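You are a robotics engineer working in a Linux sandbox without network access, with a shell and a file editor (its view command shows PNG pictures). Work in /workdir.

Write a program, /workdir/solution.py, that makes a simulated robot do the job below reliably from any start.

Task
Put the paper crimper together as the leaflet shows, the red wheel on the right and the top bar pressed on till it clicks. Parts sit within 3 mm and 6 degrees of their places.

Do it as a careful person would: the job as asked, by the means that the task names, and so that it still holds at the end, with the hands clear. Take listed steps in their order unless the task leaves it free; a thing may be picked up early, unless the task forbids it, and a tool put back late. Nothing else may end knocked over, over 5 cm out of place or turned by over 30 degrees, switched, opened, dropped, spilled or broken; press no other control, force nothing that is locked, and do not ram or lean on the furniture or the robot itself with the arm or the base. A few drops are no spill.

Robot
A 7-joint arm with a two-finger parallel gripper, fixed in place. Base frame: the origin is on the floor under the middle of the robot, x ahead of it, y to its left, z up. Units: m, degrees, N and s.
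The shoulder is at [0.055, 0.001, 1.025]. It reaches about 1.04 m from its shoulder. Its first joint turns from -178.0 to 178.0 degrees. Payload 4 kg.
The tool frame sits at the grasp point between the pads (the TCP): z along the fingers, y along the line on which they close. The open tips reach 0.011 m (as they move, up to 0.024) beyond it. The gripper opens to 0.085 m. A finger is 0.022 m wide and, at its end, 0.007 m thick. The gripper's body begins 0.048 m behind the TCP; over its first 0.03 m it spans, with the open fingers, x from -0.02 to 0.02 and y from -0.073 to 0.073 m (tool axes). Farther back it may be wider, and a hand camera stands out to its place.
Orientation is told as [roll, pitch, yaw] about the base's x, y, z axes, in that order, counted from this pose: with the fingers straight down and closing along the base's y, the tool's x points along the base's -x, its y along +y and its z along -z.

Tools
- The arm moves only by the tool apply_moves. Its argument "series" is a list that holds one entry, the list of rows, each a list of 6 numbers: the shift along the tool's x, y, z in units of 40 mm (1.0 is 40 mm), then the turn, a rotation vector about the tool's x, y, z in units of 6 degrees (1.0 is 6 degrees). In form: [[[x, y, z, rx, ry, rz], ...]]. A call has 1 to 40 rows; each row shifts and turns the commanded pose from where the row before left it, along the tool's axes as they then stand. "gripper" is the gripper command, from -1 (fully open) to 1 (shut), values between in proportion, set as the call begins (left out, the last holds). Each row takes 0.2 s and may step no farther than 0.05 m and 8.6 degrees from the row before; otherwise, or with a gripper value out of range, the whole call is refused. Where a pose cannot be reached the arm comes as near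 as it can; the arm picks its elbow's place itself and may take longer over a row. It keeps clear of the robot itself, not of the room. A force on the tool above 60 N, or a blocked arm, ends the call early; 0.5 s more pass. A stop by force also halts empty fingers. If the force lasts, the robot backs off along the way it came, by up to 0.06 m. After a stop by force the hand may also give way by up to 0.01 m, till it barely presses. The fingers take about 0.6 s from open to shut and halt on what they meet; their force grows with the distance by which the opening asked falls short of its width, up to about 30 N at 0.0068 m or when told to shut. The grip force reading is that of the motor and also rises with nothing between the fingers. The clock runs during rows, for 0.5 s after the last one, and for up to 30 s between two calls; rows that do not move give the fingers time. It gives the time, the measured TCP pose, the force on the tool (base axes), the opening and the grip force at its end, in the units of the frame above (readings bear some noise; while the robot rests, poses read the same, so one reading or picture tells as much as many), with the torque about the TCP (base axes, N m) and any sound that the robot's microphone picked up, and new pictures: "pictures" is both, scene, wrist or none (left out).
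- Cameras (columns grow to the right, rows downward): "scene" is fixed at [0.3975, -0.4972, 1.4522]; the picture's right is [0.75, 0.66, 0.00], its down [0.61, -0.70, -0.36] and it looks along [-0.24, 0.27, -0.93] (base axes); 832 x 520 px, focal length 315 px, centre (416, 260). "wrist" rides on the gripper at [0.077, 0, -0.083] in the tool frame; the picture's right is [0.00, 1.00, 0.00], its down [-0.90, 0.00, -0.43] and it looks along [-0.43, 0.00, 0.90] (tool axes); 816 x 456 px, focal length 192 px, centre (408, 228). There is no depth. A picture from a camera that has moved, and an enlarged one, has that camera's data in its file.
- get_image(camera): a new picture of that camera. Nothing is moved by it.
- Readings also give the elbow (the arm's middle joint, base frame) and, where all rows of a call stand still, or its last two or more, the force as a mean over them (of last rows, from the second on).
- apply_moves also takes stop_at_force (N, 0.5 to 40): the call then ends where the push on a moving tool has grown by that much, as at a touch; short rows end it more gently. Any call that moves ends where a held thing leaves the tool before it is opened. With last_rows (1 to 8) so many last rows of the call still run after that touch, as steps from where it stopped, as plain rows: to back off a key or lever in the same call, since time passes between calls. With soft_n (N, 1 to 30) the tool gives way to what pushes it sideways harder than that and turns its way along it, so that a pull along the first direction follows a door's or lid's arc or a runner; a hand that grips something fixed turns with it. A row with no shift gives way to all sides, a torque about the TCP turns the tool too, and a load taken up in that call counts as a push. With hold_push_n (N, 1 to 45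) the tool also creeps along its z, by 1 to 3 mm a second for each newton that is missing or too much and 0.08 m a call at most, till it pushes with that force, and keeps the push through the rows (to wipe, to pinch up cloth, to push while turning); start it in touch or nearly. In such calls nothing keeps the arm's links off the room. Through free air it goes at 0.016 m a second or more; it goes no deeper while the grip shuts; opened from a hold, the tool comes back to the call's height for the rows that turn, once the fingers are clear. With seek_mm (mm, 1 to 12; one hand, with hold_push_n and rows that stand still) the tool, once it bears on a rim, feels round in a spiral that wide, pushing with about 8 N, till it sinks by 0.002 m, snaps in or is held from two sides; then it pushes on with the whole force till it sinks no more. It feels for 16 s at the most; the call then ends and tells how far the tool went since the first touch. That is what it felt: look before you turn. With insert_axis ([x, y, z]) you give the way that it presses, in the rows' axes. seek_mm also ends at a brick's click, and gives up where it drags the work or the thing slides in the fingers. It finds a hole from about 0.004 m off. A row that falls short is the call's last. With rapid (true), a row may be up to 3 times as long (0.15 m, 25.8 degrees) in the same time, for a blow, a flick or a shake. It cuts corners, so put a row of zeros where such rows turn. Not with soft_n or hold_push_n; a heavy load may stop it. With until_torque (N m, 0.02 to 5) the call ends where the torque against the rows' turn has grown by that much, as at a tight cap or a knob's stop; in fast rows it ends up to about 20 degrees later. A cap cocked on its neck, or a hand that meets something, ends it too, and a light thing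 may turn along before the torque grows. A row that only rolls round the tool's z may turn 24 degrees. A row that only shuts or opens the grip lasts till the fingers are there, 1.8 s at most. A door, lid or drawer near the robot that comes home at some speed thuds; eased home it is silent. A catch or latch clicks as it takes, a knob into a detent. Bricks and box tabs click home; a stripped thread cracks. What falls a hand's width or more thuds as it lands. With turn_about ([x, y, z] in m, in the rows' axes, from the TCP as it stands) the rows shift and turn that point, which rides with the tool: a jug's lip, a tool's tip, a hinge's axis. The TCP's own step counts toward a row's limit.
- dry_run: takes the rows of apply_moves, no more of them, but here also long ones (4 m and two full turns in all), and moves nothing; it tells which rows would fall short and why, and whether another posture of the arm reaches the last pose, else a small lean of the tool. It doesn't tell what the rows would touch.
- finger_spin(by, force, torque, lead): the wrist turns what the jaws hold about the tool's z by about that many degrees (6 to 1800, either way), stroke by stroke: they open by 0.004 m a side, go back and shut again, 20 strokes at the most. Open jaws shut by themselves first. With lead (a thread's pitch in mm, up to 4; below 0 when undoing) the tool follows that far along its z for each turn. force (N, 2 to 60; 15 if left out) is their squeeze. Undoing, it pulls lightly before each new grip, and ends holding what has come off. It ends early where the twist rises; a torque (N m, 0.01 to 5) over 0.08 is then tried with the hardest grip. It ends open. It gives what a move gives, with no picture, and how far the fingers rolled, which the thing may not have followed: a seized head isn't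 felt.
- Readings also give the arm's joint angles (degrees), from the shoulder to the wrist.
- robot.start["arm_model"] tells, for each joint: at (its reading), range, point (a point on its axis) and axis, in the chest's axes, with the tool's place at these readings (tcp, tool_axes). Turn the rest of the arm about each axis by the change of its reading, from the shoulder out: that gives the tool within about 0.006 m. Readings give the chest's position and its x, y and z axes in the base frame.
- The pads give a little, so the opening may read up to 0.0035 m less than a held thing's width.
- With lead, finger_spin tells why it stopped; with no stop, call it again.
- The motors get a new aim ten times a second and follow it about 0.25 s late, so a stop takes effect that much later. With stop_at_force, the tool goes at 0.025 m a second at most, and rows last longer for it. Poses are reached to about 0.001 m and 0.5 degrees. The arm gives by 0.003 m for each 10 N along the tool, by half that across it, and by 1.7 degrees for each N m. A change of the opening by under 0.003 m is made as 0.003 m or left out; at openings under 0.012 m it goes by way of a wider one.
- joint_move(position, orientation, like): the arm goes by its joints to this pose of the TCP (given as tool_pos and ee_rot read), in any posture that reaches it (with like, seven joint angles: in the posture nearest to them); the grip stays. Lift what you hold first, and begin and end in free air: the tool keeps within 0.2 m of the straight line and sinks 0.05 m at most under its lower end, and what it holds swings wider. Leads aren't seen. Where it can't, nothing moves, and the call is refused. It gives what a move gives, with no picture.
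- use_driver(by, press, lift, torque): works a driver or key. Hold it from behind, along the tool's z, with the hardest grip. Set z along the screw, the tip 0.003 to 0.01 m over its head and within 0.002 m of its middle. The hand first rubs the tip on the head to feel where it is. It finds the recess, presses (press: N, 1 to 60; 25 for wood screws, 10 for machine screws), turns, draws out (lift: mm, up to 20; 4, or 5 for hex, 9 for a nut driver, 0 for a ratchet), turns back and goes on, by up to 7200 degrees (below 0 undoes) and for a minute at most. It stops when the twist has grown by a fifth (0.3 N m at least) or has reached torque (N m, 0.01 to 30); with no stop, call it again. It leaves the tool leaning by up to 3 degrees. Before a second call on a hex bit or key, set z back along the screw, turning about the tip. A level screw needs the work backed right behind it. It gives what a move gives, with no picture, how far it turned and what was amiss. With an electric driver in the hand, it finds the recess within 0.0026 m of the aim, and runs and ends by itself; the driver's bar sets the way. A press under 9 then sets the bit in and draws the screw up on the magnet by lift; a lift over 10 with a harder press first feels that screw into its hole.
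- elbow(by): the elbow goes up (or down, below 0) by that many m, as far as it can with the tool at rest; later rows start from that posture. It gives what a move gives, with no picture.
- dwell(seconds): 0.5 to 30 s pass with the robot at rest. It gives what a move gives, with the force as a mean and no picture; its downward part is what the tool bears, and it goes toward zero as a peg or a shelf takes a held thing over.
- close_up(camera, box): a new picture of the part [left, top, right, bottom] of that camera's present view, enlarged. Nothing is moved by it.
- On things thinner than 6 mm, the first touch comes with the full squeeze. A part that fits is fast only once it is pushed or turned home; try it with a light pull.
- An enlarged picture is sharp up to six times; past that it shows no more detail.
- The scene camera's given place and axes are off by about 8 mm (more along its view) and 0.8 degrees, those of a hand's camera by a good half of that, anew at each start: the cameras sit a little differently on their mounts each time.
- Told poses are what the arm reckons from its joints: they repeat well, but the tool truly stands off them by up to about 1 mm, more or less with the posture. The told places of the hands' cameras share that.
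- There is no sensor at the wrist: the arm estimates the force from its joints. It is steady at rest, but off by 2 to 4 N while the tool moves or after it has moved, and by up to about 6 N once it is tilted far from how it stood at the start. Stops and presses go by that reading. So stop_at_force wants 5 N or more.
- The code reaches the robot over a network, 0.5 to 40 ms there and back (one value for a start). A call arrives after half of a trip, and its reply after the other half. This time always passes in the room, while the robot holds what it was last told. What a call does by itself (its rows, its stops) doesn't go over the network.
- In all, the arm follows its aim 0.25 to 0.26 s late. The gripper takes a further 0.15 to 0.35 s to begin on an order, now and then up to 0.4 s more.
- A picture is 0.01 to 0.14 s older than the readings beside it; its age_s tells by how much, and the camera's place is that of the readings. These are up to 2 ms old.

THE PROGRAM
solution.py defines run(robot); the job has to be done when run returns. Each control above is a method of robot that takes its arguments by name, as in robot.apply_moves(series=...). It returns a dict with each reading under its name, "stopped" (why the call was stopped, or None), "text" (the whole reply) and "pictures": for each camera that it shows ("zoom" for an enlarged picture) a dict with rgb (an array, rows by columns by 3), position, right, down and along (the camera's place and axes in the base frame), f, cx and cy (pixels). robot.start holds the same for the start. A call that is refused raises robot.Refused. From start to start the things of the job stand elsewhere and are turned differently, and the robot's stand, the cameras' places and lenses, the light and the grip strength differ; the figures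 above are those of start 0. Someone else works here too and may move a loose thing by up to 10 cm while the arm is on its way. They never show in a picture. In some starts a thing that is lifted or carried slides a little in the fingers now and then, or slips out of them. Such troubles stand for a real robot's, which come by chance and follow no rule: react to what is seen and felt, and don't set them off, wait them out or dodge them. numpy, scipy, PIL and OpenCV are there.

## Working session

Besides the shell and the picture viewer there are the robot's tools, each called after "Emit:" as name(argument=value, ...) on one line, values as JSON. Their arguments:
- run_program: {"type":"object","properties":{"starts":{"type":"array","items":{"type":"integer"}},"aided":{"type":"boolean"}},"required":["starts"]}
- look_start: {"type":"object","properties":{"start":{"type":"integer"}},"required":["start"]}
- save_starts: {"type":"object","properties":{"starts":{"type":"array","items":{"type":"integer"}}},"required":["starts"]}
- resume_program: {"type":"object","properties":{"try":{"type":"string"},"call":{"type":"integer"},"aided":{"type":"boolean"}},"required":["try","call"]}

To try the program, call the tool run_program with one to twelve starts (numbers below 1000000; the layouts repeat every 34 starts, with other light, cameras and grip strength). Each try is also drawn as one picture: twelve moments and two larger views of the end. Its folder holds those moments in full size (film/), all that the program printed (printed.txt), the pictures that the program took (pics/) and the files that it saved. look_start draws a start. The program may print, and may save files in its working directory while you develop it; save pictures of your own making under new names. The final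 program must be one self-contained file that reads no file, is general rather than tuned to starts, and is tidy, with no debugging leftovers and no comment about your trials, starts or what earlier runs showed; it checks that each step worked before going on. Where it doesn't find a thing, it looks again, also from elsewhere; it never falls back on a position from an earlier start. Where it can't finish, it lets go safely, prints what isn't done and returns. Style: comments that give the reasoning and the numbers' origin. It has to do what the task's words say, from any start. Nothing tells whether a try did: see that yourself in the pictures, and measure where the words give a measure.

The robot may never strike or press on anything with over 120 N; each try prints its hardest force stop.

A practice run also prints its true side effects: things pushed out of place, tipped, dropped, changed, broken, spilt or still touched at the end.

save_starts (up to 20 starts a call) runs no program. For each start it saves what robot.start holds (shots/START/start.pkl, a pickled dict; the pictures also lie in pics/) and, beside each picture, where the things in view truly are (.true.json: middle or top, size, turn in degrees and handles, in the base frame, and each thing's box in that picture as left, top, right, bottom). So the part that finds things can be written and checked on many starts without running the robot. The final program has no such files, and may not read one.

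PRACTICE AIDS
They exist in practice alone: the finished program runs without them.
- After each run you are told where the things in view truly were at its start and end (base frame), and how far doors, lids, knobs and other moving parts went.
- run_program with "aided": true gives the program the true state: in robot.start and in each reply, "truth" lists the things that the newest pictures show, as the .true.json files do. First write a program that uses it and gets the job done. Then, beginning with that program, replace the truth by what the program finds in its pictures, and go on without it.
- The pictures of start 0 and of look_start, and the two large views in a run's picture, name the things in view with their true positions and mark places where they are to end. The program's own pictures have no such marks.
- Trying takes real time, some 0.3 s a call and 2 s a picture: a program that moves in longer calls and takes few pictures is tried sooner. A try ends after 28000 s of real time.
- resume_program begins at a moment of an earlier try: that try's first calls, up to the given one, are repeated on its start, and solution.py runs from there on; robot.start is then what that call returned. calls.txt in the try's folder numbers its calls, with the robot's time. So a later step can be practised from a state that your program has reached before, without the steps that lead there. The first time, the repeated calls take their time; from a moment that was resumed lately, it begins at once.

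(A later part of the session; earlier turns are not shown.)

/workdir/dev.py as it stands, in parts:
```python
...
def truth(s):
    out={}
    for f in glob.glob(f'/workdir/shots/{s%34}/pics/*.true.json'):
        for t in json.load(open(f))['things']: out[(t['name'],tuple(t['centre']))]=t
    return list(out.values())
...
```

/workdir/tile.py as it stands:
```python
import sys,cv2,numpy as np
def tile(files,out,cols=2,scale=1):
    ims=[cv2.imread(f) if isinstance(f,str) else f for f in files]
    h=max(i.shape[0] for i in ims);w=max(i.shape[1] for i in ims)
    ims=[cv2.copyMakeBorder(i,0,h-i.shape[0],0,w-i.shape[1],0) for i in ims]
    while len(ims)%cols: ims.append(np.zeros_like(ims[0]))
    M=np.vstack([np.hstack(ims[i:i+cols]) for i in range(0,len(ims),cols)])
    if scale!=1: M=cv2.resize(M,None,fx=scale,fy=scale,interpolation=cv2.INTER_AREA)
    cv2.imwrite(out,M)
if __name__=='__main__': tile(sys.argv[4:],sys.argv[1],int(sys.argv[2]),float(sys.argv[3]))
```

```bash
cd /workdir; cat src/70_plan.py src/x_debug.py; cat dev.py lg.sh mk.sh
```

```text
# ---------------------------------------------------------------------------
# Planning grips and ways
# ---------------------------------------------------------------------------

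LIFT = 0.06             # over a grip; the highest loose thing, the red wheel in the rest, stands 49 mm
PITCHES = (0, 10, -10, 20, -20, 30, -30, 45, -45, 55)

# tool: the pose that takes the part; hold: the part's pose in the tool; gap: the opening on the way down.
Grip = collections.namedtuple("Grip", "cost tool hold width gap")


class Planner:
    """Works out where the hand may go, with the thing at `moving` left out of the obstacles.

    Costs count in degrees of the tool's lean; a millimetre of room short of 8 costs as much as 5.
    """

    def __init__(self, arm, bench, moving=None):
        self.arm, self.bench = arm, bench
        self.obstacles = bench.obstacles(but=moving)

    def room(self, tool, gap, load=None):
        room = self.bench.room(self.obstacles, hand(gap), tool)
        return room if load is None else min(room, self.bench.room(self.obstacles, load[0], tool @ load[1]))

    def strain(self, tool, rise):
        """The cost of the arm's posture for going straight down to this pose; endless where it can't."""
        if not (self.arm.reaches(tool) and self.arm.reaches(raised(tool, rise))):
            return np.inf
        slack, _, _, twist = self.arm.posture(raised(tool, rise))
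        return 0.03 * abs(twist) + 0.5 * max(0, abs(twist) - 130) + max(0, 15 - slack / MM)

    def tightness(self, tool, gap, rise):
        """The cost of what stands near the hand on its way straight down to this pose."""
        room = np.inf
        for height in np.linspace(0, rise, 4):
            room = min(room, self.room(raised(tool, height), gap))
            if room < 1.5 * MM:
                return np.inf
        return 5 * max(0, 8 - room / MM)

    # -- grips ---------------------------------------------------------------

    def grips(self, kind, T):
        """The grips that the arm reaches on a thing lying at T, the cheapest first; room is not yet tested."""
        found = []
        for rank, (axis, middle, width, past) in enumerate(kind.pinches):
            for side, pitch in itertools.product(SIDES, PITCHES if abs(T[2, axis]) < 0.6 else ()):
                y = side * T[:3, axis]
                z = Rotation.from_rotvec(np.radians(pitch) * y).apply(unit(y * y[2] - UP))
                tips = apply(T, np.array(middle) * MM) + past * MM * z
                tool = pose(tips - tip_reach(width * MM) * z, np.c_[np.cross(y, z), y, z])
                # The tips swing farthest out when shut; they must clear the table, and the open hand the thing itself.
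                for rise in np.arange(0, 0.008, 0.001):
                    higher = raised(tool, rise)
                    if (self.bench.over_table(hand(width * MM), higher) > 1.5 * MM and hand((width + 8) * MM).clearance(
                            apply(inv(higher) @ T, kind.shape.skin), 2 * MM) > 1.5 * MM):
                        cost = 8 * rank + abs(pitch) + 60 * abs(y[2]) + 2 * rise / MM + self.strain(higher, LIFT)
                        found.append(Grip(cost, higher, inv(higher) @ T, width * MM, None))
                        break
        return sorted((grip for grip in found if grip.cost < np.inf), key=lambda grip: grip.cost)

    def opened(self, grip):
        """The grip with its opening chosen: 8 mm to spare on each side, or 4 where it is cramped."""
        cost, gap = min((self.tightness(grip.tool, grip.width + 2 * spare * MM, LIFT) + 2 * (8 - spare),
                         grip.width + 2 * spare * MM) for spare in (8, 4))
        return grip._replace(cost=grip.cost + cost, gap=gap)

    def open_grips(self, kind, T):
        """The grips that have room, the cheapest first."""
        return sorted((grip for grip in map(self.opened, self.grips(kind, T)) if grip.cost < np.inf), key=lambda grip: grip.cost)

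    def handy(self, tool, width):
        """Whether the hand points downward, with its fingers about level and clear of the table."""
        return tool[2, 2] < -0.55 and abs(tool[2, 1]) < 0.35 and self.bench.over_table(hand(width), tool) > MM

    def landing(self, hold, width, goals, rise):
        """Of the (cost, pose) goals for a held part, the cheapest as (cost, pose); the cost is endless if none fits."""
        best = (np.inf, None)
        for cost, goal in goals:
            tool = goal @ inv(hold)
            if self.handy(tool, width):
                cost += self.strain(tool, rise)
                if cost < best[0]:
                    cost += self.tightness(tool, width + 8 * MM, rise)
                    best = min(best, (cost, goal), key=lambda pair: pair[0])
        return best

    def seats(self, step):
        turns = [np.eye(4), HALF_TURN] if step.kind.twofold else [np.eye(4)]
        return [(3 * abs(lean), self.bench.frame @ step.seat @ pose(R=rot("x", lean)) @ turn)
                for lean in step.leans for turn in turns]

    def straight_in(self, step, T):
        """The best grip that takes the part from T to its seat at one go, or None."""
        best = None
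        for grip in self.grips(step.kind, T):
            limit = np.inf if best is None else best.cost
            if grip.cost < limit:
                grip = grip._replace(cost=grip.cost + self.landing(grip.hold, grip.width, self.seats(step), step.hover)[0])
            if grip.cost < limit:
                grip = self.opened(grip)
            if grip.cost < limit:
                best = grip
        return best

    # -- laying a part elsewhere ---------------------------------------------

    def free_places(self, kind, stance, near):
        """(cost, pose) for laying a thing on the table in that stance, with room all round and in easy reach."""
        bench, places = self.bench, []
        taken = cKDTree(np.vstack([self.obstacles, apply(bench.frame @ STEPS[0].seat, RED_ROLLER.shape.skin)])[:, :2])
        outline = kind.shape.skin[::7]
        for x, y, yaw in itertools.product(np.arange(-0.3, 0.31, 0.025), np.arange(-0.16, 0.01, 0.02), range(0, 360, 30)):
            T = bench.frame @ pose((x, y, 0), rot("z", yaw)) @ stance
            points = apply(T, outline)
            radius = np.hypot(*(T[:2, 3] - self.arm.shoulder[:2]))
            if 0.4 < radius < 0.72 and bench.margin(points * (1, 1, 0) + bench.level * UP).min() > 0.015:
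                room = taken.query(points[:, :2], distance_upper_bound=0.06)[0].min()
                if room > 0.026:
                    places.append((max(0, 50 - room / MM) + 50 * np.linalg.norm(T[:3, 3] - near), T))
        return sorted(places, key=lambda place: place[0])

    def stances(self, kind, grip):
        """The stances in which a thing in this grip can be set on the table, the most upright first."""
        turns = [np.eye(4), HALF_TURN] if kind.twofold else [np.eye(4)]
        stances = [S @ turn for S in kind.stances if S is not IN_REST for turn in turns[:1 if abs(S[2, 2]) > 0.9 else 2]]
        return sorted((S for S in stances if self.handy(raised(S, self.bench.level) @ inv(grip.hold), grip.width)),
                      key=lambda S: -S[2, 2])

    def leads_on(self, step, T):
        """Whether a part laid at T could go straight in from there, or else be turned a good way toward upright."""
        if T[2, 2] > 0.9:
            return self.straight_in(step, T) is not None
        return any(self.opened(grip).cost < np.inf for grip in self.grips(step.kind, T)
                   if any(S[2, 2] > T[2, 2] + 0.5 for S in self.stances(step.kind, grip)))

    def elsewhere(self, step, T):
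        """A grip and a place on the table that bring the part nearer to going in, as upright as it can be set."""
        options = [(grip, S) for grip in self.open_grips(step.kind, T) for S in self.stances(step.kind, grip)]
        places = {}
        for grip, S in sorted(options, key=lambda option: option[0].cost - 200 * round(option[1][2, 2]))[:12]:
            if S.tobytes() not in places:
                places[S.tobytes()] = self.free_places(step.kind, S, T[:3, 3])
            fitting = (place for _, place in places[S.tobytes()][:400]
                       if self.landing(grip.hold, grip.width, [(0, place)], LIFT)[0] < 40)
            for place in itertools.islice(fitting, 12):
                if self.leads_on(step, place):
                    return grip, place
        return None

    def drag(self, kind, T):
        """For a thing out of reach: the open tips' pose behind it, their gap, and where they draw it to; or None."""
        out = self.arm.outward(T[:3, 3])
        corners = apply(T, kind.shape.corners) - T[:3, 3]
        gap = np.clip(0.5 * np.ptp(corners @ np.cross(UP, out)), 0, 0.06)
        for pitch in (15, 20, 25, 30, 35, 45):
            R = tool_axes(self.arm.azimuth(T[:3, 3]) + 180, pitch)
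            # The leaning fingers reach back over the thing; 30 mm leaves room for that and for their width.
            tool = pose(T[:3, 3] + out * ((corners @ out).max() + 0.03) - tip_reach(gap) * R[:, 2], R)
            tool = raised(tool, 3 * MM - self.bench.over_table(hand(gap), tool))
            if self.strain(tool, LIFT) + self.tightness(tool, gap, LIFT) < 50:
                way = 0.0
                while way < 0.14 and self.bench.margin(T[:3, 3] - out * way + corners).min() > 0.03 and self.bench.room(
                        self.obstacles, kind.shape, shifted(T, -out * (way + 0.01))) > 0.006:
                    way += 0.01
                return (tool, gap, shifted(tool, -out * (way + 0.015))) if way > 0 else None
        return None

    # -- ways through the air ------------------------------------------------

    def eased(self, tool):
        """The pose, drawn in toward the robot as far as it takes to reach it."""
        for _ in range(40):
            if self.arm.posture(tool)[0] > 0.006:
                break
            tool = shifted(tool, -0.005 * self.arm.outward(tool[:3, 3]))
        return tool

    def way(self, start, goal, gap, load=None):
        """Waypoints up, across and down, as low as leaves a centimetre of room; failing that, the roomiest."""
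        ends = min(self.room(start, gap, load), self.room(goal, gap, load), 0.011) - MM
        best = (0.0, None)
        for lift in np.arange(0, 0.22, 0.02):
            a, b = (self.eased(raised(T, max(start[2, 3], goal[2, 3]) + lift - T[2, 3])) for T in (start, goal))
            across = [a] + [self.eased(T) for T in self.arm.between(a, b, 0.03, 8)]
            up_and_down = self.arm.between(start, a) + self.arm.between(b, goal)
            room = min(min(self.room(T, gap, load) for T in across),
                       min(self.room(T, gap, load) for T in up_and_down) + 0.01 - ends)
            if load is not None and min(self.bench.over_table(load[0], T @ load[1]) for T in across) < 0.03:
                continue
            best = max(best, (room, across + [goal]), key=lambda pair: pair[0])
            if room >= 0.01:
                break
        return best[1]


import time as _t, traceback as _tb, pickle as _pk
import warnings;warnings.filterwarnings('ignore')
np.set_printoptions(precision=1,suppress=True,linewidth=200)
_L=open('log.txt','w');_S={'n':0,'view':None,'job':None,'sum':[]}
_KEEP=True
def _log(*a):
    j=_S['job'];print(f"[{j.arm.reply['time']:.0f}s c{_t.process_time():.0f}]" if j else '',*a,file=_L,flush=True)
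def _rel(T):
    b=_S['job'].bench
    if T is None: return None
    D=inv(b.frame)@T if b else T
    return '[%.1f %.1f %.1f|%.1f %.1f %.1f]'%(*(D[:3,3]*1000),*Rotation.from_matrix(D[:3,:3]).as_euler('xyz',degrees=True))
def _draw(v,items,name):
    im=np.ascontiguousarray(np.clip(v.rgb[:,:,::-1],0,255).astype(np.uint8))
    for k,(S,T) in enumerate(items):
        i,at,n=v.edges_of(S,T,[x for j,x in enumerate(items) if j!=k])
        for u in np.round(at).astype(int): im[u[1]:u[1]+2,u[0]]=(255,0,255)
    _S['n']+=1;cv2.imwrite(f"d{_S['n']:02d}_{name}.jpg",im,[1,90]);return f"d{_S['n']:02d}"
def _wrap(cls,name,after=None,before=None):
    f=getattr(cls,name)
    def g(self,*a,**k):
        if before: before(self,*a,**k)
        r=f(self,*a,**k)
        if after: after(self,r,*a,**k)
        return r
    setattr(cls,name,g)
_vi=View.__init__
def _vinit(s,p,mount=np.zeros(6),tool=None,gap=None):
    _vi(s,p,mount,tool,gap);s._raw=(p,mount.copy(),tool,gap)
View.__init__=_vinit
def _pack(v):
    p,m,t,g=v._raw;q={k:p[k] for k in('position','right','down','along','f','cx','cy')};q['png']=cv2.imencode('.png',np.asarray(p['rgb'],np.uint8))[1];return q,m,t,g
def _keep(name,views,**o):
    if not _KEEP: return
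    j=_S['job'];b=j.bench
    _pk.dump(dict(views=[_pack(v) for v in views],frame=b.frame,white=b.white,edges=b.edges,clutter=b.clutter,loose={k.name:v for k,v in b.loose.items()},fitted=[(k.name,T) for k,T in b.fitted],truth=_S.get('truth'),**o),open(f"k{_S['n']:02d}_{name}.pkl",'wb'))
class _Spy:
    def __init__(s,r): s.r=r
    def __getattr__(s,n):
        f=getattr(s.r,n)
        if n in('close_up','get_image'):
            def g(**k):
                x=f(**k);_S['truth']=x.get('truth');return x
            return g
        return f
_wrap(Job,'__init__',lambda s,r,*a:_S.update(job=s))
def _mv(s,r,*a,**k):
    R=s.reply;_log('  move',r,_rel(s.tool@pose(R=FINGERS_DOWN)),'gap',round(s.gap*1000,1),'F',R['force'],'j',np.round(R['joint angles']).astype(int),(R['stopped'] or '')[:60],R.get('heard',''),[l[:80] for l in R['text'].splitlines() if 'reach' in l] or '')
_wrap(Arm,'follow',_mv);_wrap(Arm,'swing',_mv);_wrap(Arm,'set_gap',_mv)
_wrap(Arm,'look',lambda s,r,*a:_S.update(view=r))
def _F(f): return None if f is None else f'e{f.edges:.2f} c{f.colour:.2f} s{f.seen:.2f} {_rel(f.pose)}'
def _rf(s,r,kind,T,v):
    _log('refind',kind.name,_F(r),_draw(v,[(kind.shape,r.pose if r else T)],'refind'));_keep('refind',[v],kind=kind.name,T=T)
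_wrap(Bench,'refind',_rf)
def _stock(s,r,views):
    _log('stock',' '.join(k.name[:5]+_rel(T) for k in KINDS for T in s.loose[k]),[_draw(v,s.things(),'stock') for v in views[-2:]],{k:int(np.linalg.norm(apply(inv(s.frame),a))*1000) for k,(a,o) in s.edges.items()});_keep('stock',views)
_wrap(Bench,'take_stock',_stock)
_wrap(Job,'measure_frame',lambda s,r:_log('frame',s.bench.frame[:3,3]*1000,round(heading(s.bench.frame[:3,0]),2),'mount',s.arm.mount[:3]*1000,np.degrees(s.arm.mount[3:])))
def _pitch(T): return round(float(np.degrees(np.arcsin(T[2,0]))))
_wrap(Job,'take',None,lambda s,kind,T,g:_log('TAKE',kind.name,_rel(T),'cost',round(g.cost),'pitch',_pitch(g.tool),'w',g.width,'gap',round(g.gap,3)))
_ap=appraise
def appraise(*a):
    f=_ap(*a);_S.setdefault('finds',[]).append(f);return f
def _ih(s,r,kind,grip,v):
    f=_S['finds'];b=r or max(f,key=lambda f:f.edges);d=difference(grip.hold,inv(v.tool)@b.pose)
    _log('hold' if r else 'hold FAIL',_F(b),f'nom e{f[0].edges:.2f} max e{max(x.edges for x in f):.2f} slid',d[:3]*1000,np.degrees(d[3:]),_draw(v,[(kind.shape,b.pose)]+s.things(),'hold'));_keep('hold',[v],kind=kind.name,grip=tuple(grip))
    if np.linalg.norm(d[:3])>0.0025 or np.linalg.norm(d[3:])>0.05: _S['sum'].append(f'slid({kind.name[:5]})')
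_wrap(Bench,'in_hand',_ih,lambda *a:_S.update(finds=[]))
_wrap(Job,'put',lambda s,r,*a,**k:_log('PUT',_rel(r[0]),'short',round(r[1]*1000,1)))
def _se(s,r,step,T):
    f=_S['finds'][-1];_log('seated',r,_F(f),_draw(_S['view'],[(step.kind.shape,f.pose)]+s.bench.things(),'seated'));_keep('seated',[_S['view']],kind=step.kind.name,T=T)
    if not r: _S['sum'].append(f'unseated({step.kind.name[:5]})')
_wrap(Job,'seated',_se)
def _id(s,r,kind,views,near,seat):
    _log('IDENT',kind.name,_rel(pose(near)),_F(r),[_draw(v,[(kind.shape,r.pose)] if r else [],'ident') for v in views]);_keep('ident',views,kind=kind.name,near=near,seat=seat)
    _S['sum'].append(f'id({kind.name[:5]} {r and round(r.pose[2,2],1)})')
_wrap(Bench,'identify',_id)
_wrap(Job,'lay_aside',None,lambda s,step,T:(_log('ASIDE',step.kind.name,_rel(T)),_S['sum'].append(f'aside({step.kind.name[:5]})')))
_si=Setback.__init__
def _sb(self,*a): _si(self,*a);_log('SETBACK',*a);_S['sum'].append(a[0][-22:])
Setback.__init__=_sb
_run=run
def run(robot):
    try: _run(_Spy(robot))
    except Exception: _log(_tb.format_exc());print('CRASH',_tb.format_exc()[-300:])
    _log('END',_S['job'].arm.sounds);print('; '.join(_S['sum']),_S['job'].arm.sounds)
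import glob,pickle,json,time,sys
for f in sorted(glob.glob('/workdir/src/[1-8]*.py')): exec(open(f).read())
from tile import tile
np.set_printoptions(precision=3,suppress=True,linewidth=200)
def draw(v,items,up=1,blockers=()):
    im=np.ascontiguousarray(np.clip(v.rgb[:,:,::-1],0,255).astype(np.uint8))
    if up!=1: im=cv2.resize(im,None,fx=up,fy=up,interpolation=cv2.INTER_CUBIC)
    for S,T in items:
        i,at,n=v.edges_of(S,T,blockers)
        for u in at:
            u=np.round((u+0.5)*up-0.5).astype(int)
            if 0<=u[0]<im.shape[1] and 0<=u[1]<im.shape[0]: im[u[1],u[0]]=(255,0,255)
    return im
def truth(s):
    out={}
    for f in glob.glob(f'/workdir/shots/{s%34}/pics/*.true.json'):
        for t in json.load(open(f))['things']: out[(t['name'],tuple(t['centre']))]=t
    return list(out.values())
BYNAME={k.name:k for k in KINDS}
def load(f):
    d=pickle.load(open(f,'rb'));b=Bench(d['frame']);b.white=d['white'];b.edges=d['edges'];b.clutter=d['clutter']
    b.loose={BYNAME[k]:v for k,v in d['loose'].items()};b.fitted=[(BYNAME[k],T) for k,T in d['fitted']]
    vs=[]
    for q,m,t,g in d['views']:
        q=dict(q);q['rgb']=cv2.imdecode(q['png'],1);v=View(q,m,t,g);v.raw=q['rgb'];vs.append(v)
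    d['bench']=b;d['v']=vs
    if 'kind' in d: d['kind']=BYNAME[d['kind']]
    if 'grip' in d: d['grip']=Grip(*d['grip'])
    return d
def rel(b,T):
    D=inv(b.frame)@T
    return '[%.1f %.1f %.1f|%.1f %.1f %.1f]'%(*(D[:3,3]*1000),*Rotation.from_matrix(D[:3,:3]).as_euler('xyz',degrees=True))
import warnings;warnings.filterwarnings('ignore')
# usage: lg.sh run [pattern]
cut -c1-${W:-190} runs/$1/log.txt | grep -v "  move True\|  move None\|force on the tool changed" | grep -E "${2:-.}"
cd /workdir; cat src/[1-8]*.py src/x_debug.py > solution.py; python -m py_compile solution.py; wc -l solution.py
```

```bash
cd /workdir; cat src/80_job.py
```

```text
# ---------------------------------------------------------------------------
# The job
# ---------------------------------------------------------------------------

TABLE_HEIGHT = 0.74     # a usual work table; a first guess only, the frame's pictures tell the true height


class Job:
    def __init__(self, robot):
        self.robot = robot
        self.arm = Arm(robot)
        self.bench = None
        self.held = None            # (kind, grip) while a part is in the fingers
        self.fallen = {}            # for kinds that may now lie any way up: where the hand last had one
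        self.stale = True           # whether the table has to be looked over again

    # -- getting about -------------------------------------------------------

    def travel(self, goal, gap=None, moving=None):
        """Takes the hand, and what it holds, through free air to the goal."""
        arm = self.arm
        load = self.held and (self.held[0].shape, self.held[1].hold)
        planner = Planner(arm, self.bench, moving)
        way = planner.way(arm.aim, goal, max(arm.gap, gap or 0), load)
        if way is None:
            raise Setback("no free way")
        if not arm.follow(way, gap=gap):
            raise Setback("stopped on the way")
        # The third joint tells how far the elbow has drifted aside.
        if not self.held and abs(arm.reply["joint angles"][2]) > 30 and planner.room(goal, arm.gap) >= 0.012:
            arm.swing(goal)

    def view_from(self, tool, points):
        """An enlarged picture of the points from about that pose."""
        planner = Planner(self.arm, self.bench)
        for _ in range(20):
            tool = planner.eased(tool)
            if planner.room(tool, FULL_GAP) >= 0.012:
                break
            tool = raised(tool, 0.01)
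        self.travel(tool, FULL_GAP)
        return self.arm.look(points)

    # -- the first look round ------------------------------------------------

    def green_spots(self, views):
        """Places at table height that are green in the views, the greenest first.

        Something green at another height falls on a different place in each view.
        """
        line = np.arange(-1, 1, 0.005)
        grid = np.stack([*np.meshgrid(line, line), np.full((len(line), len(line)), TABLE_HEIGHT + 0.02)], -1)
        votes = 0
        for view in views:
            at = view.project(grid)
            votes = votes + view.sample(at, green(view.rgb)) * view.inside(at)
        radius = np.linalg.norm((grid - self.arm.shoulder)[..., :2], axis=-1)
        return [grid[int(v), int(u)] for u, v in peaks(votes * ((radius > 0.3) & (radius < 0.9)), 16, 25, 3)]

    def find_frame(self):
        """Goes over the frame, and returns the picture of it from there and its pose in that picture."""
        arm = self.arm

        def look_down_on(spot):
            # The fingers stay 0.3 m over the table, higher than the leaflets, and the camera looks back at the spot.
            tool = pose(spot - 0.11 * arm.outward(spot), tool_axes(arm.azimuth(spot) + 180))
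            tool[2, 3] = TABLE_HEIGHT + 0.31
            while arm.posture(tool)[0] < 0.02:
                tool = shifted(tool, -0.01 * arm.outward(spot))
            arm.swing(tool)

        def searches():
            yield [View(picture) for picture in self.robot.start["pictures"].values()]
            home = arm.azimuth(arm.tool[:3, 3])
            for turn in (0, 45, 90, -45, -90):
                look_down_on(arm.shoulder + rot("z", np.clip(home + turn, -150, 150)) @ (0.55, 0, 0))
                yield [arm.look()]

        for views in searches():
            for spot in self.green_spots(views):
                look_down_on(spot)
                view = arm.look(spot + box((-0.15, 0.15), (-0.15, 0.15), (0, 0.02)))
                paint, middle = green(view.rgb), FRAME.corners.mean(0)
                for radius in (0.08, 0.02):
                    # The outline changes with the angle of view, so a wide search is followed by a narrow one.
                    finds = locate([(view, paint)], FRAME, spun(pose(TABLE_HEIGHT * UP), middle, spot, 360), radius, sink=0.01)
                    spot = apply(finds[0].pose, middle) if finds else spot
                if finds and plausible(finds[0]):
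                    return view, finds[0].pose
        raise GiveUp("the green frame is not to be seen")

    def measure_frame(self):
        """Looks at the frame from both sides, which tells its pose and how the camera sits on the hand."""
        arm = self.arm
        view, frame = self.find_frame()
        wide = arm.look()
        self.bench = bench = Bench(frame)
        bench.note_edges(wide)
        bench.note_light(wide)
        views, frames = [view], [frame]
        for twist, pitch in ((-70, 25), (0, 5), (70, 25), (40, 0), (-40, 0)):
            target = apply(bench.frame, (0, -0.02, 0.04))
            tool = arm.viewpoint(target, arm.azimuth(target) + 180 + twist, pitch, 0.23)
            view = self.view_from(tool, apply(bench.frame, FRAME.corners * 1.15))
            finds = locate([(view, green(view.rgb))], FRAME, [bench.frame], 0.025, sink=0.01, tilt=1)
            if finds and plausible(finds[0]):
                views.append(view)
                frames.append(finds[0].pose)
            if len(views) == 4:
                break
        arm.mount, bench.frame, edges = calibrate(views, frames)
        if len(views) < 4 or edges < 0.45:
            raise GiveUp("the pictures of the frame do not agree")
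        wide.camera = nudged(wide.told, arm.mount)
        bench.note_edges(wide)

    def survey(self, step):
        """Looks over the table, from more and more places till a loose part for that step is found."""
        bench, kind, views, searched = self.bench, step.kind, [], []
        # (across the table, turn of the camera from the back); from either side, the uprights hide little.
        for lookouts in ([(-0.13, 0), (0.13, 0)], [(0, 60), (0, -60)], [(-0.27, 0), (0.27, 0)]):
            for x, turn in lookouts:
                tool = bench.frame @ pose((x, -0.11, 0.26), tool_axes(turn - 90, 10))
                ground = box((1.3 * x - 0.22, 1.3 * x + 0.22), (-0.21, 0.1), (0, 0.02))
                views.append(self.view_from(tool, apply(bench.frame, ground)))
            bench.take_stock(views)
            if kind in self.fallen or (len(views) > 2 and not bench.loose[kind]):
                self.search_closely(step, searched)
                bench.note_clutter(views)
            if bench.loose[kind]:
                self.stale = False
                return
        raise GiveUp(f"the {kind.name} is not to be found")

    def search_closely(self, step, searched):
        """From afar it can't be told how a fallen part lies: goes round each place where it may be."""
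        arm, bench, kind = self.arm, self.bench, step.kind
        last = self.fallen.setdefault(kind, bench.frame[:3, 3])
        spots = [apply(T, kind.mark) for T in bench.loose[kind]] + [last]
        spots += sorted(bench.spots[kind], key=lambda spot: np.linalg.norm(spot - last))[:4]
        bench.loose[kind] = []
        for spot in spots:
            if len(bench.loose[kind]) == bench.wanted(kind) or any(np.hypot(*(spot - at)[:2]) < 0.03 for at in searched):
                continue
            target = spot * (1, 1, 0) + (bench.level + 0.03) * UP
            half = 0.04 + 0.5 * np.ptp(kind.shape.corners, axis=0).max()
            views = [self.view_from(arm.viewpoint(target, arm.azimuth(target) + 180 + twist, 0, 0.2),
                                    target + box((-half, half), (-half, half), (-0.03, 0.05))) for twist in (-100, 0, 100)]
            find = bench.identify(kind, views, target, bench.frame @ step.seat)
            searched.append(spot if find is None else apply(find.pose, kind.mark))
            if find is not None:
                bench.replace(kind, None, find.pose)

    # -- taking and putting --------------------------------------------------

    def take(self, kind, T, grip):
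        """Picks up the thing thought to lie at T, looking at it from above and again between the fingers."""
        arm, bench = self.arm, self.bench
        points = around(kind.shape, T, 0.015)
        self.travel(raised(grip.tool, LIFT), grip.gap)
        find = bench.refind(kind, T, arm.look(points))
        if find is None:
            raise Setback("the part is gone")
        tool = find.pose @ inv(grip.hold)
        tool[2, 3] = max(tool[2, 3], grip.tool[2, 3] - MM)
        bench.replace(kind, T, find.pose)
        if Planner(arm, bench, find.pose).tightness(tool, grip.gap, LIFT) == np.inf:
            return False
        arm.follow([raised(tool, LIFT), raised(tool, 0.03)], step=0.015)
        there = arm.follow([tool], step=0.005, stop_at_force=8) and bench.refind(kind, find.pose, arm.look(points))
        if not there or distance(there.pose, find.pose) > (grip.gap - grip.width) / 2:
            arm.follow([raised(tool, LIFT)], step=0.015)
            raise Setback("the fingers did not come down round the part")
        arm.set_gap(0)
        bench.replace(kind, find.pose, None)
        self.held = (kind, grip._replace(tool=tool))
        if not (self.holding() and arm.follow([raised(tool, LIFT)], step=0.012) and self.holding()):
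            raise Setback("the part was not lifted")
        return True

    def holding(self):
        """The pads give, so the opening reads up to 3.5 mm under the width."""
        return self.held is not None and -4.5 * MM < self.arm.gap - self.held[1].width < 2.5 * MM

    def measure_hold(self, with_frame):
        """How the part sits in the fingers; the frame is fitted in the same picture, so their errors cancel."""
        arm, bench = self.arm, self.bench
        kind, grip = self.held
        points = around(kind.shape, arm.tool @ grip.hold, 0.012)
        view = arm.look(np.vstack([points, apply(bench.frame, FRAME.corners)]) if with_frame else points)
        find = bench.in_hand(kind, grip, view)
        if find is None:
            raise Setback("the part is not in the fingers as it should be")
        self.held = (kind, grip._replace(hold=inv(view.tool) @ find.pose))
        if with_frame:
            others = bench.things()[1:] + [(kind.shape, find.pose)]
            frame, edges = fit_lying([view], FRAME, bench.frame, [1.5, 1, 0.7, 0.5], others, slide=MM, spin=0.2, sink=0.3 * MM)
            if edges > 0.45:
                return frame @ inv(bench.frame)
        return np.eye(4)

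    def put(self, goals, hover, with_frame):
        """Brings the held part down onto the best of the goals; returns that goal and how far short it stopped."""
        arm, planner = self.arm, Planner(self.arm, self.bench)
        correction, chosen = np.eye(4), []
        for look in range(5):
            grip = self.held[1]
            goal = planner.landing(grip.hold, grip.width, chosen, hover)[1]
            kept = goal is not None
            if not kept:
                goal = planner.landing(grip.hold, grip.width, goals, hover)[1]
            if goal is None:
                raise Setback("the part has slid too far in the fingers")
            chosen, tool = [(0, goal)], correction @ goal @ inv(grip.hold)
            if kept and distance(arm.aim, raised(tool, hover)) < 2 * MM and angle_between(arm.aim, tool) < 2:
                break
            if kept:
                arm.follow([raised(tool, hover + 0.006), raised(tool, hover)], step=0.008, turn=4)
            else:
                # The first look is from higher up, in case the part has slid down on the way.
                self.travel(planner.eased(raised(tool, hover + 0.012)))
            if not self.holding():
                raise Setback("the part slipped out")
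            correction = self.measure_hold(with_frame)
        else:
            raise Setback("the part does not keep still in the fingers")
        arm.follow([raised(tool, hover - 0.003)], step=0.005)
        # The arm gives by 3 mm for 10 N, so the aim lies well below the goal.
        arm.follow([raised(tool, -0.008)], step=0.004, stop_at_force=9)
        if not self.holding():
            raise Setback("the part slipped out")
        return correction @ goal, arm.tool[2, 3] - tool[2, 3]

    def let_go(self, rise):
        """Opens by 4 mm a side and rises straight up; returns where the part was left."""
        arm, (kind, grip) = self.arm, self.held
        T = arm.tool @ grip.hold
        self.held = None
        arm.set_gap(grip.width + 8 * MM)
        arm.follow([Planner(arm, self.bench).eased(raised(arm.aim, rise))], step=0.012)
        return T

    def lay_aside(self, step, T):
        """Moves a part that cannot go straight in from where it lies, or is in the way."""
        planner = Planner(self.arm, self.bench, T)
        plan = planner.elsewhere(step, T)
        if plan is not None:
            if self.take(step.kind, T, plan[0]):
                place, _ = self.put([(0, plan[1])], 0.02, with_frame=False)
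                self.let_go(LIFT)
                self.bench.replace(step.kind, None, place)
            return
        plan = planner.drag(step.kind, T)
        if plan is None:
            raise Setback(f"there is no way to take the {step.kind.name}")
        behind, gap, nearer = plan
        self.travel(raised(behind, LIFT), gap)
        if self.arm.follow([behind], step=0.005, stop_at_force=8):
            self.arm.follow([nearer], step=0.005, stop_at_force=12)
        self.arm.follow([raised(self.arm.aim, LIFT)], step=0.012)
        self.stale = True

    # -- the leaflet's steps -------------------------------------------------

    def in_the_way(self, step):
        """A loose part beside the frame that the red wheel would come down on or shut in, with its step; or None."""
        wheel = apply(self.bench.frame @ step.seat, step.kind.shape.skin)
        for other in STEPS[1:] if step.kind is RED_ROLLER else ():
            for T in self.bench.loose[other.kind]:
                apart = cKDTree(wheel[:, :2]).query(apply(T, other.kind.shape.skin)[:, :2])[0].min()
                if apart < 0.04:
                    planner = Planner(self.arm, self.bench, T)
                    planner.obstacles = np.vstack([planner.obstacles, wheel])
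                    if apart < 0.005 or not planner.open_grips(other.kind, T):
                        return other, T
        return None

    def in_place(self, step, T, allowed):
        """Whether a part at T is in its seat, by that share of the 3 mm and 6 degrees that the task allows."""
        seat = self.bench.frame @ step.seat
        if step.kind.twofold and T[:3, 0] @ seat[:3, 0] < 0:
            seat = seat @ HALF_TURN
        # How a roller is turned about its own axis does not matter.
        askew = np.degrees(np.linalg.norm(T[:3, 0] - seat[:3, 0])) if step.kind.rolls else angle_between(T, seat)
        return distance(T, seat) < allowed * 3 * MM and askew < allowed * 6

    def seated(self, step, T):
        """Looks whether the part just left at T is still there and sits well."""
        bench, kind = self.bench, step.kind
        view = self.arm.look(around(kind.shape, T, 0.015))
        find = settle([(view, bench.colour_of(kind, view))], kind.shape, T, bench.things(), slide=MM, spin=1, sink=MM, tilt=1)
        return plausible(find) and self.in_place(step, find.pose, 0.7)

    def clicked(self):
        """The bar snaps as it goes home, and pops if it is pulled off again."""
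        latch = [sound for sound in self.arm.sounds if sound.startswith(("snap", "click", "pop"))]
        return bool(latch) and not latch[-1].startswith("pop")

    def press(self, T):
        """Presses the bar lying at T with the shut fingertips till it clicks; push fits take 30 N at most."""
        arm, planner = self.arm, Planner(self.arm, self.bench)
        planner.obstacles = np.vstack([planner.obstacles, apply(T, BAR.shape.skin)])
        for along, force in ((0, 32), (0, 40), (-0.035, 40), (0.035, 40)):
            if self.clicked():
                break
            tool = pose(apply(T, (along, 0, 0.012)) - tip_reach(0) * arm.aim[:3, 2], arm.aim[:3, :3])
            arm.follow([raised(tool, 0.016)], step=0.012, gap=0)
            arm.set_gap(0)
            # Short rows, since the stop comes a quarter of a second late; arm and stand give by up to 0.7 mm for each N.
            arm.follow([raised(tool, -0.03)], step=0.0015, stop_at_force=force)
            arm.follow([raised(tool, 0.02)], step=0.008)
        arm.follow([planner.eased(raised(arm.aim, 0.025))], step=0.012, gap=FULL_GAP)

    def bring(self, step):
        """One move toward the step: clearing the way, turning the part, or putting it in; then returns its pose."""
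        arm, bench, kind = self.arm, self.bench, step.kind
        if self.in_the_way(step):
            return self.lay_aside(*self.in_the_way(step))
        plans = [(Planner(arm, bench, T).straight_in(step, T), T) for T in bench.loose[kind]]
        grip, T = min(plans, key=lambda plan: plan[0].cost if plan[0] else np.inf)
        if grip is None:
            return self.lay_aside(step, T)
        if not self.take(kind, T, grip):
            return None
        for _ in range(3):
            seat, short = self.put(Planner(arm, bench).seats(step), step.hover, with_frame=True)
            # Caught on top, a part stops 8 mm under its hover; 3 mm farther down it is past the chamfers.
            if short < min(step.hover - 0.011, 0.008):
                self.let_go(max(step.hover, 0.04))
                return seat
            arm.follow([raised(arm.aim, step.hover - short)], step=0.01)
        raise Setback("the part does not go in")

    def try_step(self, step):
        """Tells whether the step is done after one more move."""
        arm, bench, kind = self.arm, self.bench, step.kind
        if self.stale or not bench.loose[kind]:
            self.survey(step)
        T = next((T for T in bench.loose[kind] if self.in_place(step, T, 0.85)), None)
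        if T is None:
            T = self.bring(step)
            if T is None:
                return False
            if not self.seated(step, T):
                self.fallen[kind] = T[:3, 3]
                raise Setback("the part does not sit")
        elif kind is BAR:
            self.travel(raised(Planner(arm, bench, T).straight_in(step, T).tool, 0.04))
        if kind is BAR:
            self.press(T)
            if not self.clicked():
                raise GiveUp("the top bar lies on its pins but has not clicked")
        bench.replace(kind, T, None)
        bench.fitted.append((kind, T))
        return True

    def recover(self):
        """Puts back what is still in the fingers, lifts the hand clear, and forgets where the loose things lay."""
        arm = self.arm
        if self.held:
            arm.set_gap(0)
            kind = self.held[0]
            if self.holding():
                self.put_back()
            self.held, self.fallen[kind] = None, arm.tool[:3, 3]
        rise = max(0, self.bench.level + 0.14 - arm.aim[2, 3])
        arm.follow([Planner(arm, self.bench).eased(raised(arm.aim, rise))], step=0.012)
        self.stale = True

    def put_back(self):
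        """Lowers the held part where it was taken, till it touches."""
        arm, grip = self.arm, self.held[1]
        try:
            self.travel(raised(grip.tool, LIFT))
        except Setback:
            if not self.holding():
                return
        arm.follow([raised(arm.aim, grip.tool[2, 3] - arm.aim[2, 3] - 0.004)], step=0.004, stop_at_force=7)
        self.let_go(LIFT)

    def do(self, step):
        for _ in range(14):
            try:
                if self.try_step(step):
                    return
            except Setback:
                self.recover()
        raise GiveUp(f"the {step.kind.name} would not go in")

    def work(self):
        self.measure_frame()
        for step in STEPS:
            self.do(step)


def run(robot):
    job = Job(robot)
    try:
        job.work()
    except GiveUp as why:
        print(f"Not finished: {why}.")
```

```bash
cd /workdir; export OMP_NUM_THREADS=1; python - <<'E'
exec(open('dev.py').read())
for t in truth(6): print({k:v for k,v in t.items() if k!='box'})
E
ls shots | wc -l; ls shots/6 shots/6/pics; cat t5.py | head -60; ls runs
```

```text
{'name': 'red-wheeled roller', 'centre': [0.314, 0.429, 0.767], 'size': [0.044, 0.044, 0.147], 'yaw': 102.0, 'tilt': 90, 'foot_top_z': [0.745, 0.789]}
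{'name': 'plain fluted roller', 'centre': [0.355, 0.48, 0.767], 'size': [0.024, 0.024, 0.125], 'yaw': 84.0, 'tilt': 90, 'foot_top_z': [0.755, 0.779]}
{'name': 'bearing block', 'centre': [0.47, 0.298, 0.752], 'size': [0.019, 0.02, 0.025], 'yaw': 78.0, 'tilt': 0, 'foot_top_z': [0.74, 0.765]}
{'name': 'bearing block', 'centre': [0.45, 0.508, 0.752], 'size': [0.019, 0.02, 0.025], 'yaw': -111.0, 'tilt': 0, 'foot_top_z': [0.74, 0.765]}
{'name': 'feed plate', 'centre': [0.548, 0.211, 0.75], 'size': [0.092, 0.05, 0.021], 'yaw': -171.0, 'tilt': 0, 'foot_top_z': [0.74, 0.761]}
{'name': 'top bar', 'centre': [0.6, 0.339, 0.746], 'size': [0.136, 0.044, 0.012], 'yaw': -35.0, 'tilt': 0, 'foot_top_z': [0.74, 0.752]}
{'name': 'roller rest', 'centre': [0.331, 0.458, 0.754], 'size': [0.12, 0.092, 0.028], 'yaw': -48.0, 'tilt': 0, 'foot_top_z': [0.74, 0.768]}
{'name': 'crimper leaflet', 'centre': [0.633, 0.512, 0.88], 'size': [0.42, 0.165, 0.279], 'yaw': -45.0, 'tilt': 0, 'foot_top_z': [0.74, 1.019]}
34
shots/6:
pics
start.pkl

shots/6/pics:
000_scene.json
000_scene.png
000_scene.true.json
000_wrist.json
000_wrist.png
000_wrist.true.json
exec(open('dev.py').read())
cal=pickle.load(open('cal.pkl','rb'))
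names={'plain roller':'plain fluted roller'}
ims=[];tum=KINDS if sys.argv[1]=='T' else ()
for s in map(int,sys.argv[2:]):
    d=pickle.load(open(f'runs/010_start{s}/data.pkl','rb'));m,TF=cal[s]
    W,*V=[View(d[k][0],m,d[k][1],d[k][2]) for k in ('wide0','zL','zR')]
    B=Bench(TF);B.note_edges(W);B.note_light(W);t0=time.time()
    e0={k:int(np.linalg.norm(apply(inv(TF),a))*1000) for k,(a,o) in B.edges.items()}
    log=[];od=B._detect
    def det(kind,*a):
        for f in od(kind,*a): log.append((kind,f));yield f
    B._detect=det
    B.take_stock(V,tum);o=[]
    for kind in KINDS:
        for T in B.loose[kind]:
            f=[f for k,f in log if f.pose is T][0]
            c=apply(T,(kind.shape.corners.min(0)+kind.shape.corners.max(0))/2)
            e=min([np.linalg.norm(np.array(t['centre'])-c)*1000 for t in truth(s) if t['name']==names.get(kind.name,kind.name)],default=-1)
            o.append(f'{kind.name[:3]} {f.edges:.2f} {f.colour:.2f} e{e:.0f}'+('' if T[2,2]>.999 else ' TIP'))
    print(s,' | '.join(o),len(B.clutter),round(time.time()-t0,1),list(e0.values()),[int(np.linalg.norm(apply(inv(TF),a))*1000) for k,(a,o) in B.edges.items()])
    for v in V:
        im=draw(v,B.things())
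        for u in v.project(B.clutter).astype(int): cv2.circle(im,tuple(map(int,u)),1,(255,255,0))
        ims.append(im)
tile(ims[:4],'v/m.png',2,1)
002_start1
004_start3
005_start3
006_start3
007_start5
008_start5
009_start3
010_start0
010_start1
010_start10
010_start11
010_start2
010_start3
010_start4
010_start5
010_start6
010_start7
010_start8
010_start9
011_start2
011_start7
012_start0
012_start2
012_start7
013_start2
014_start2
015_start0
015_start1
015_start3
015_start4
015_start5
015_start6
```

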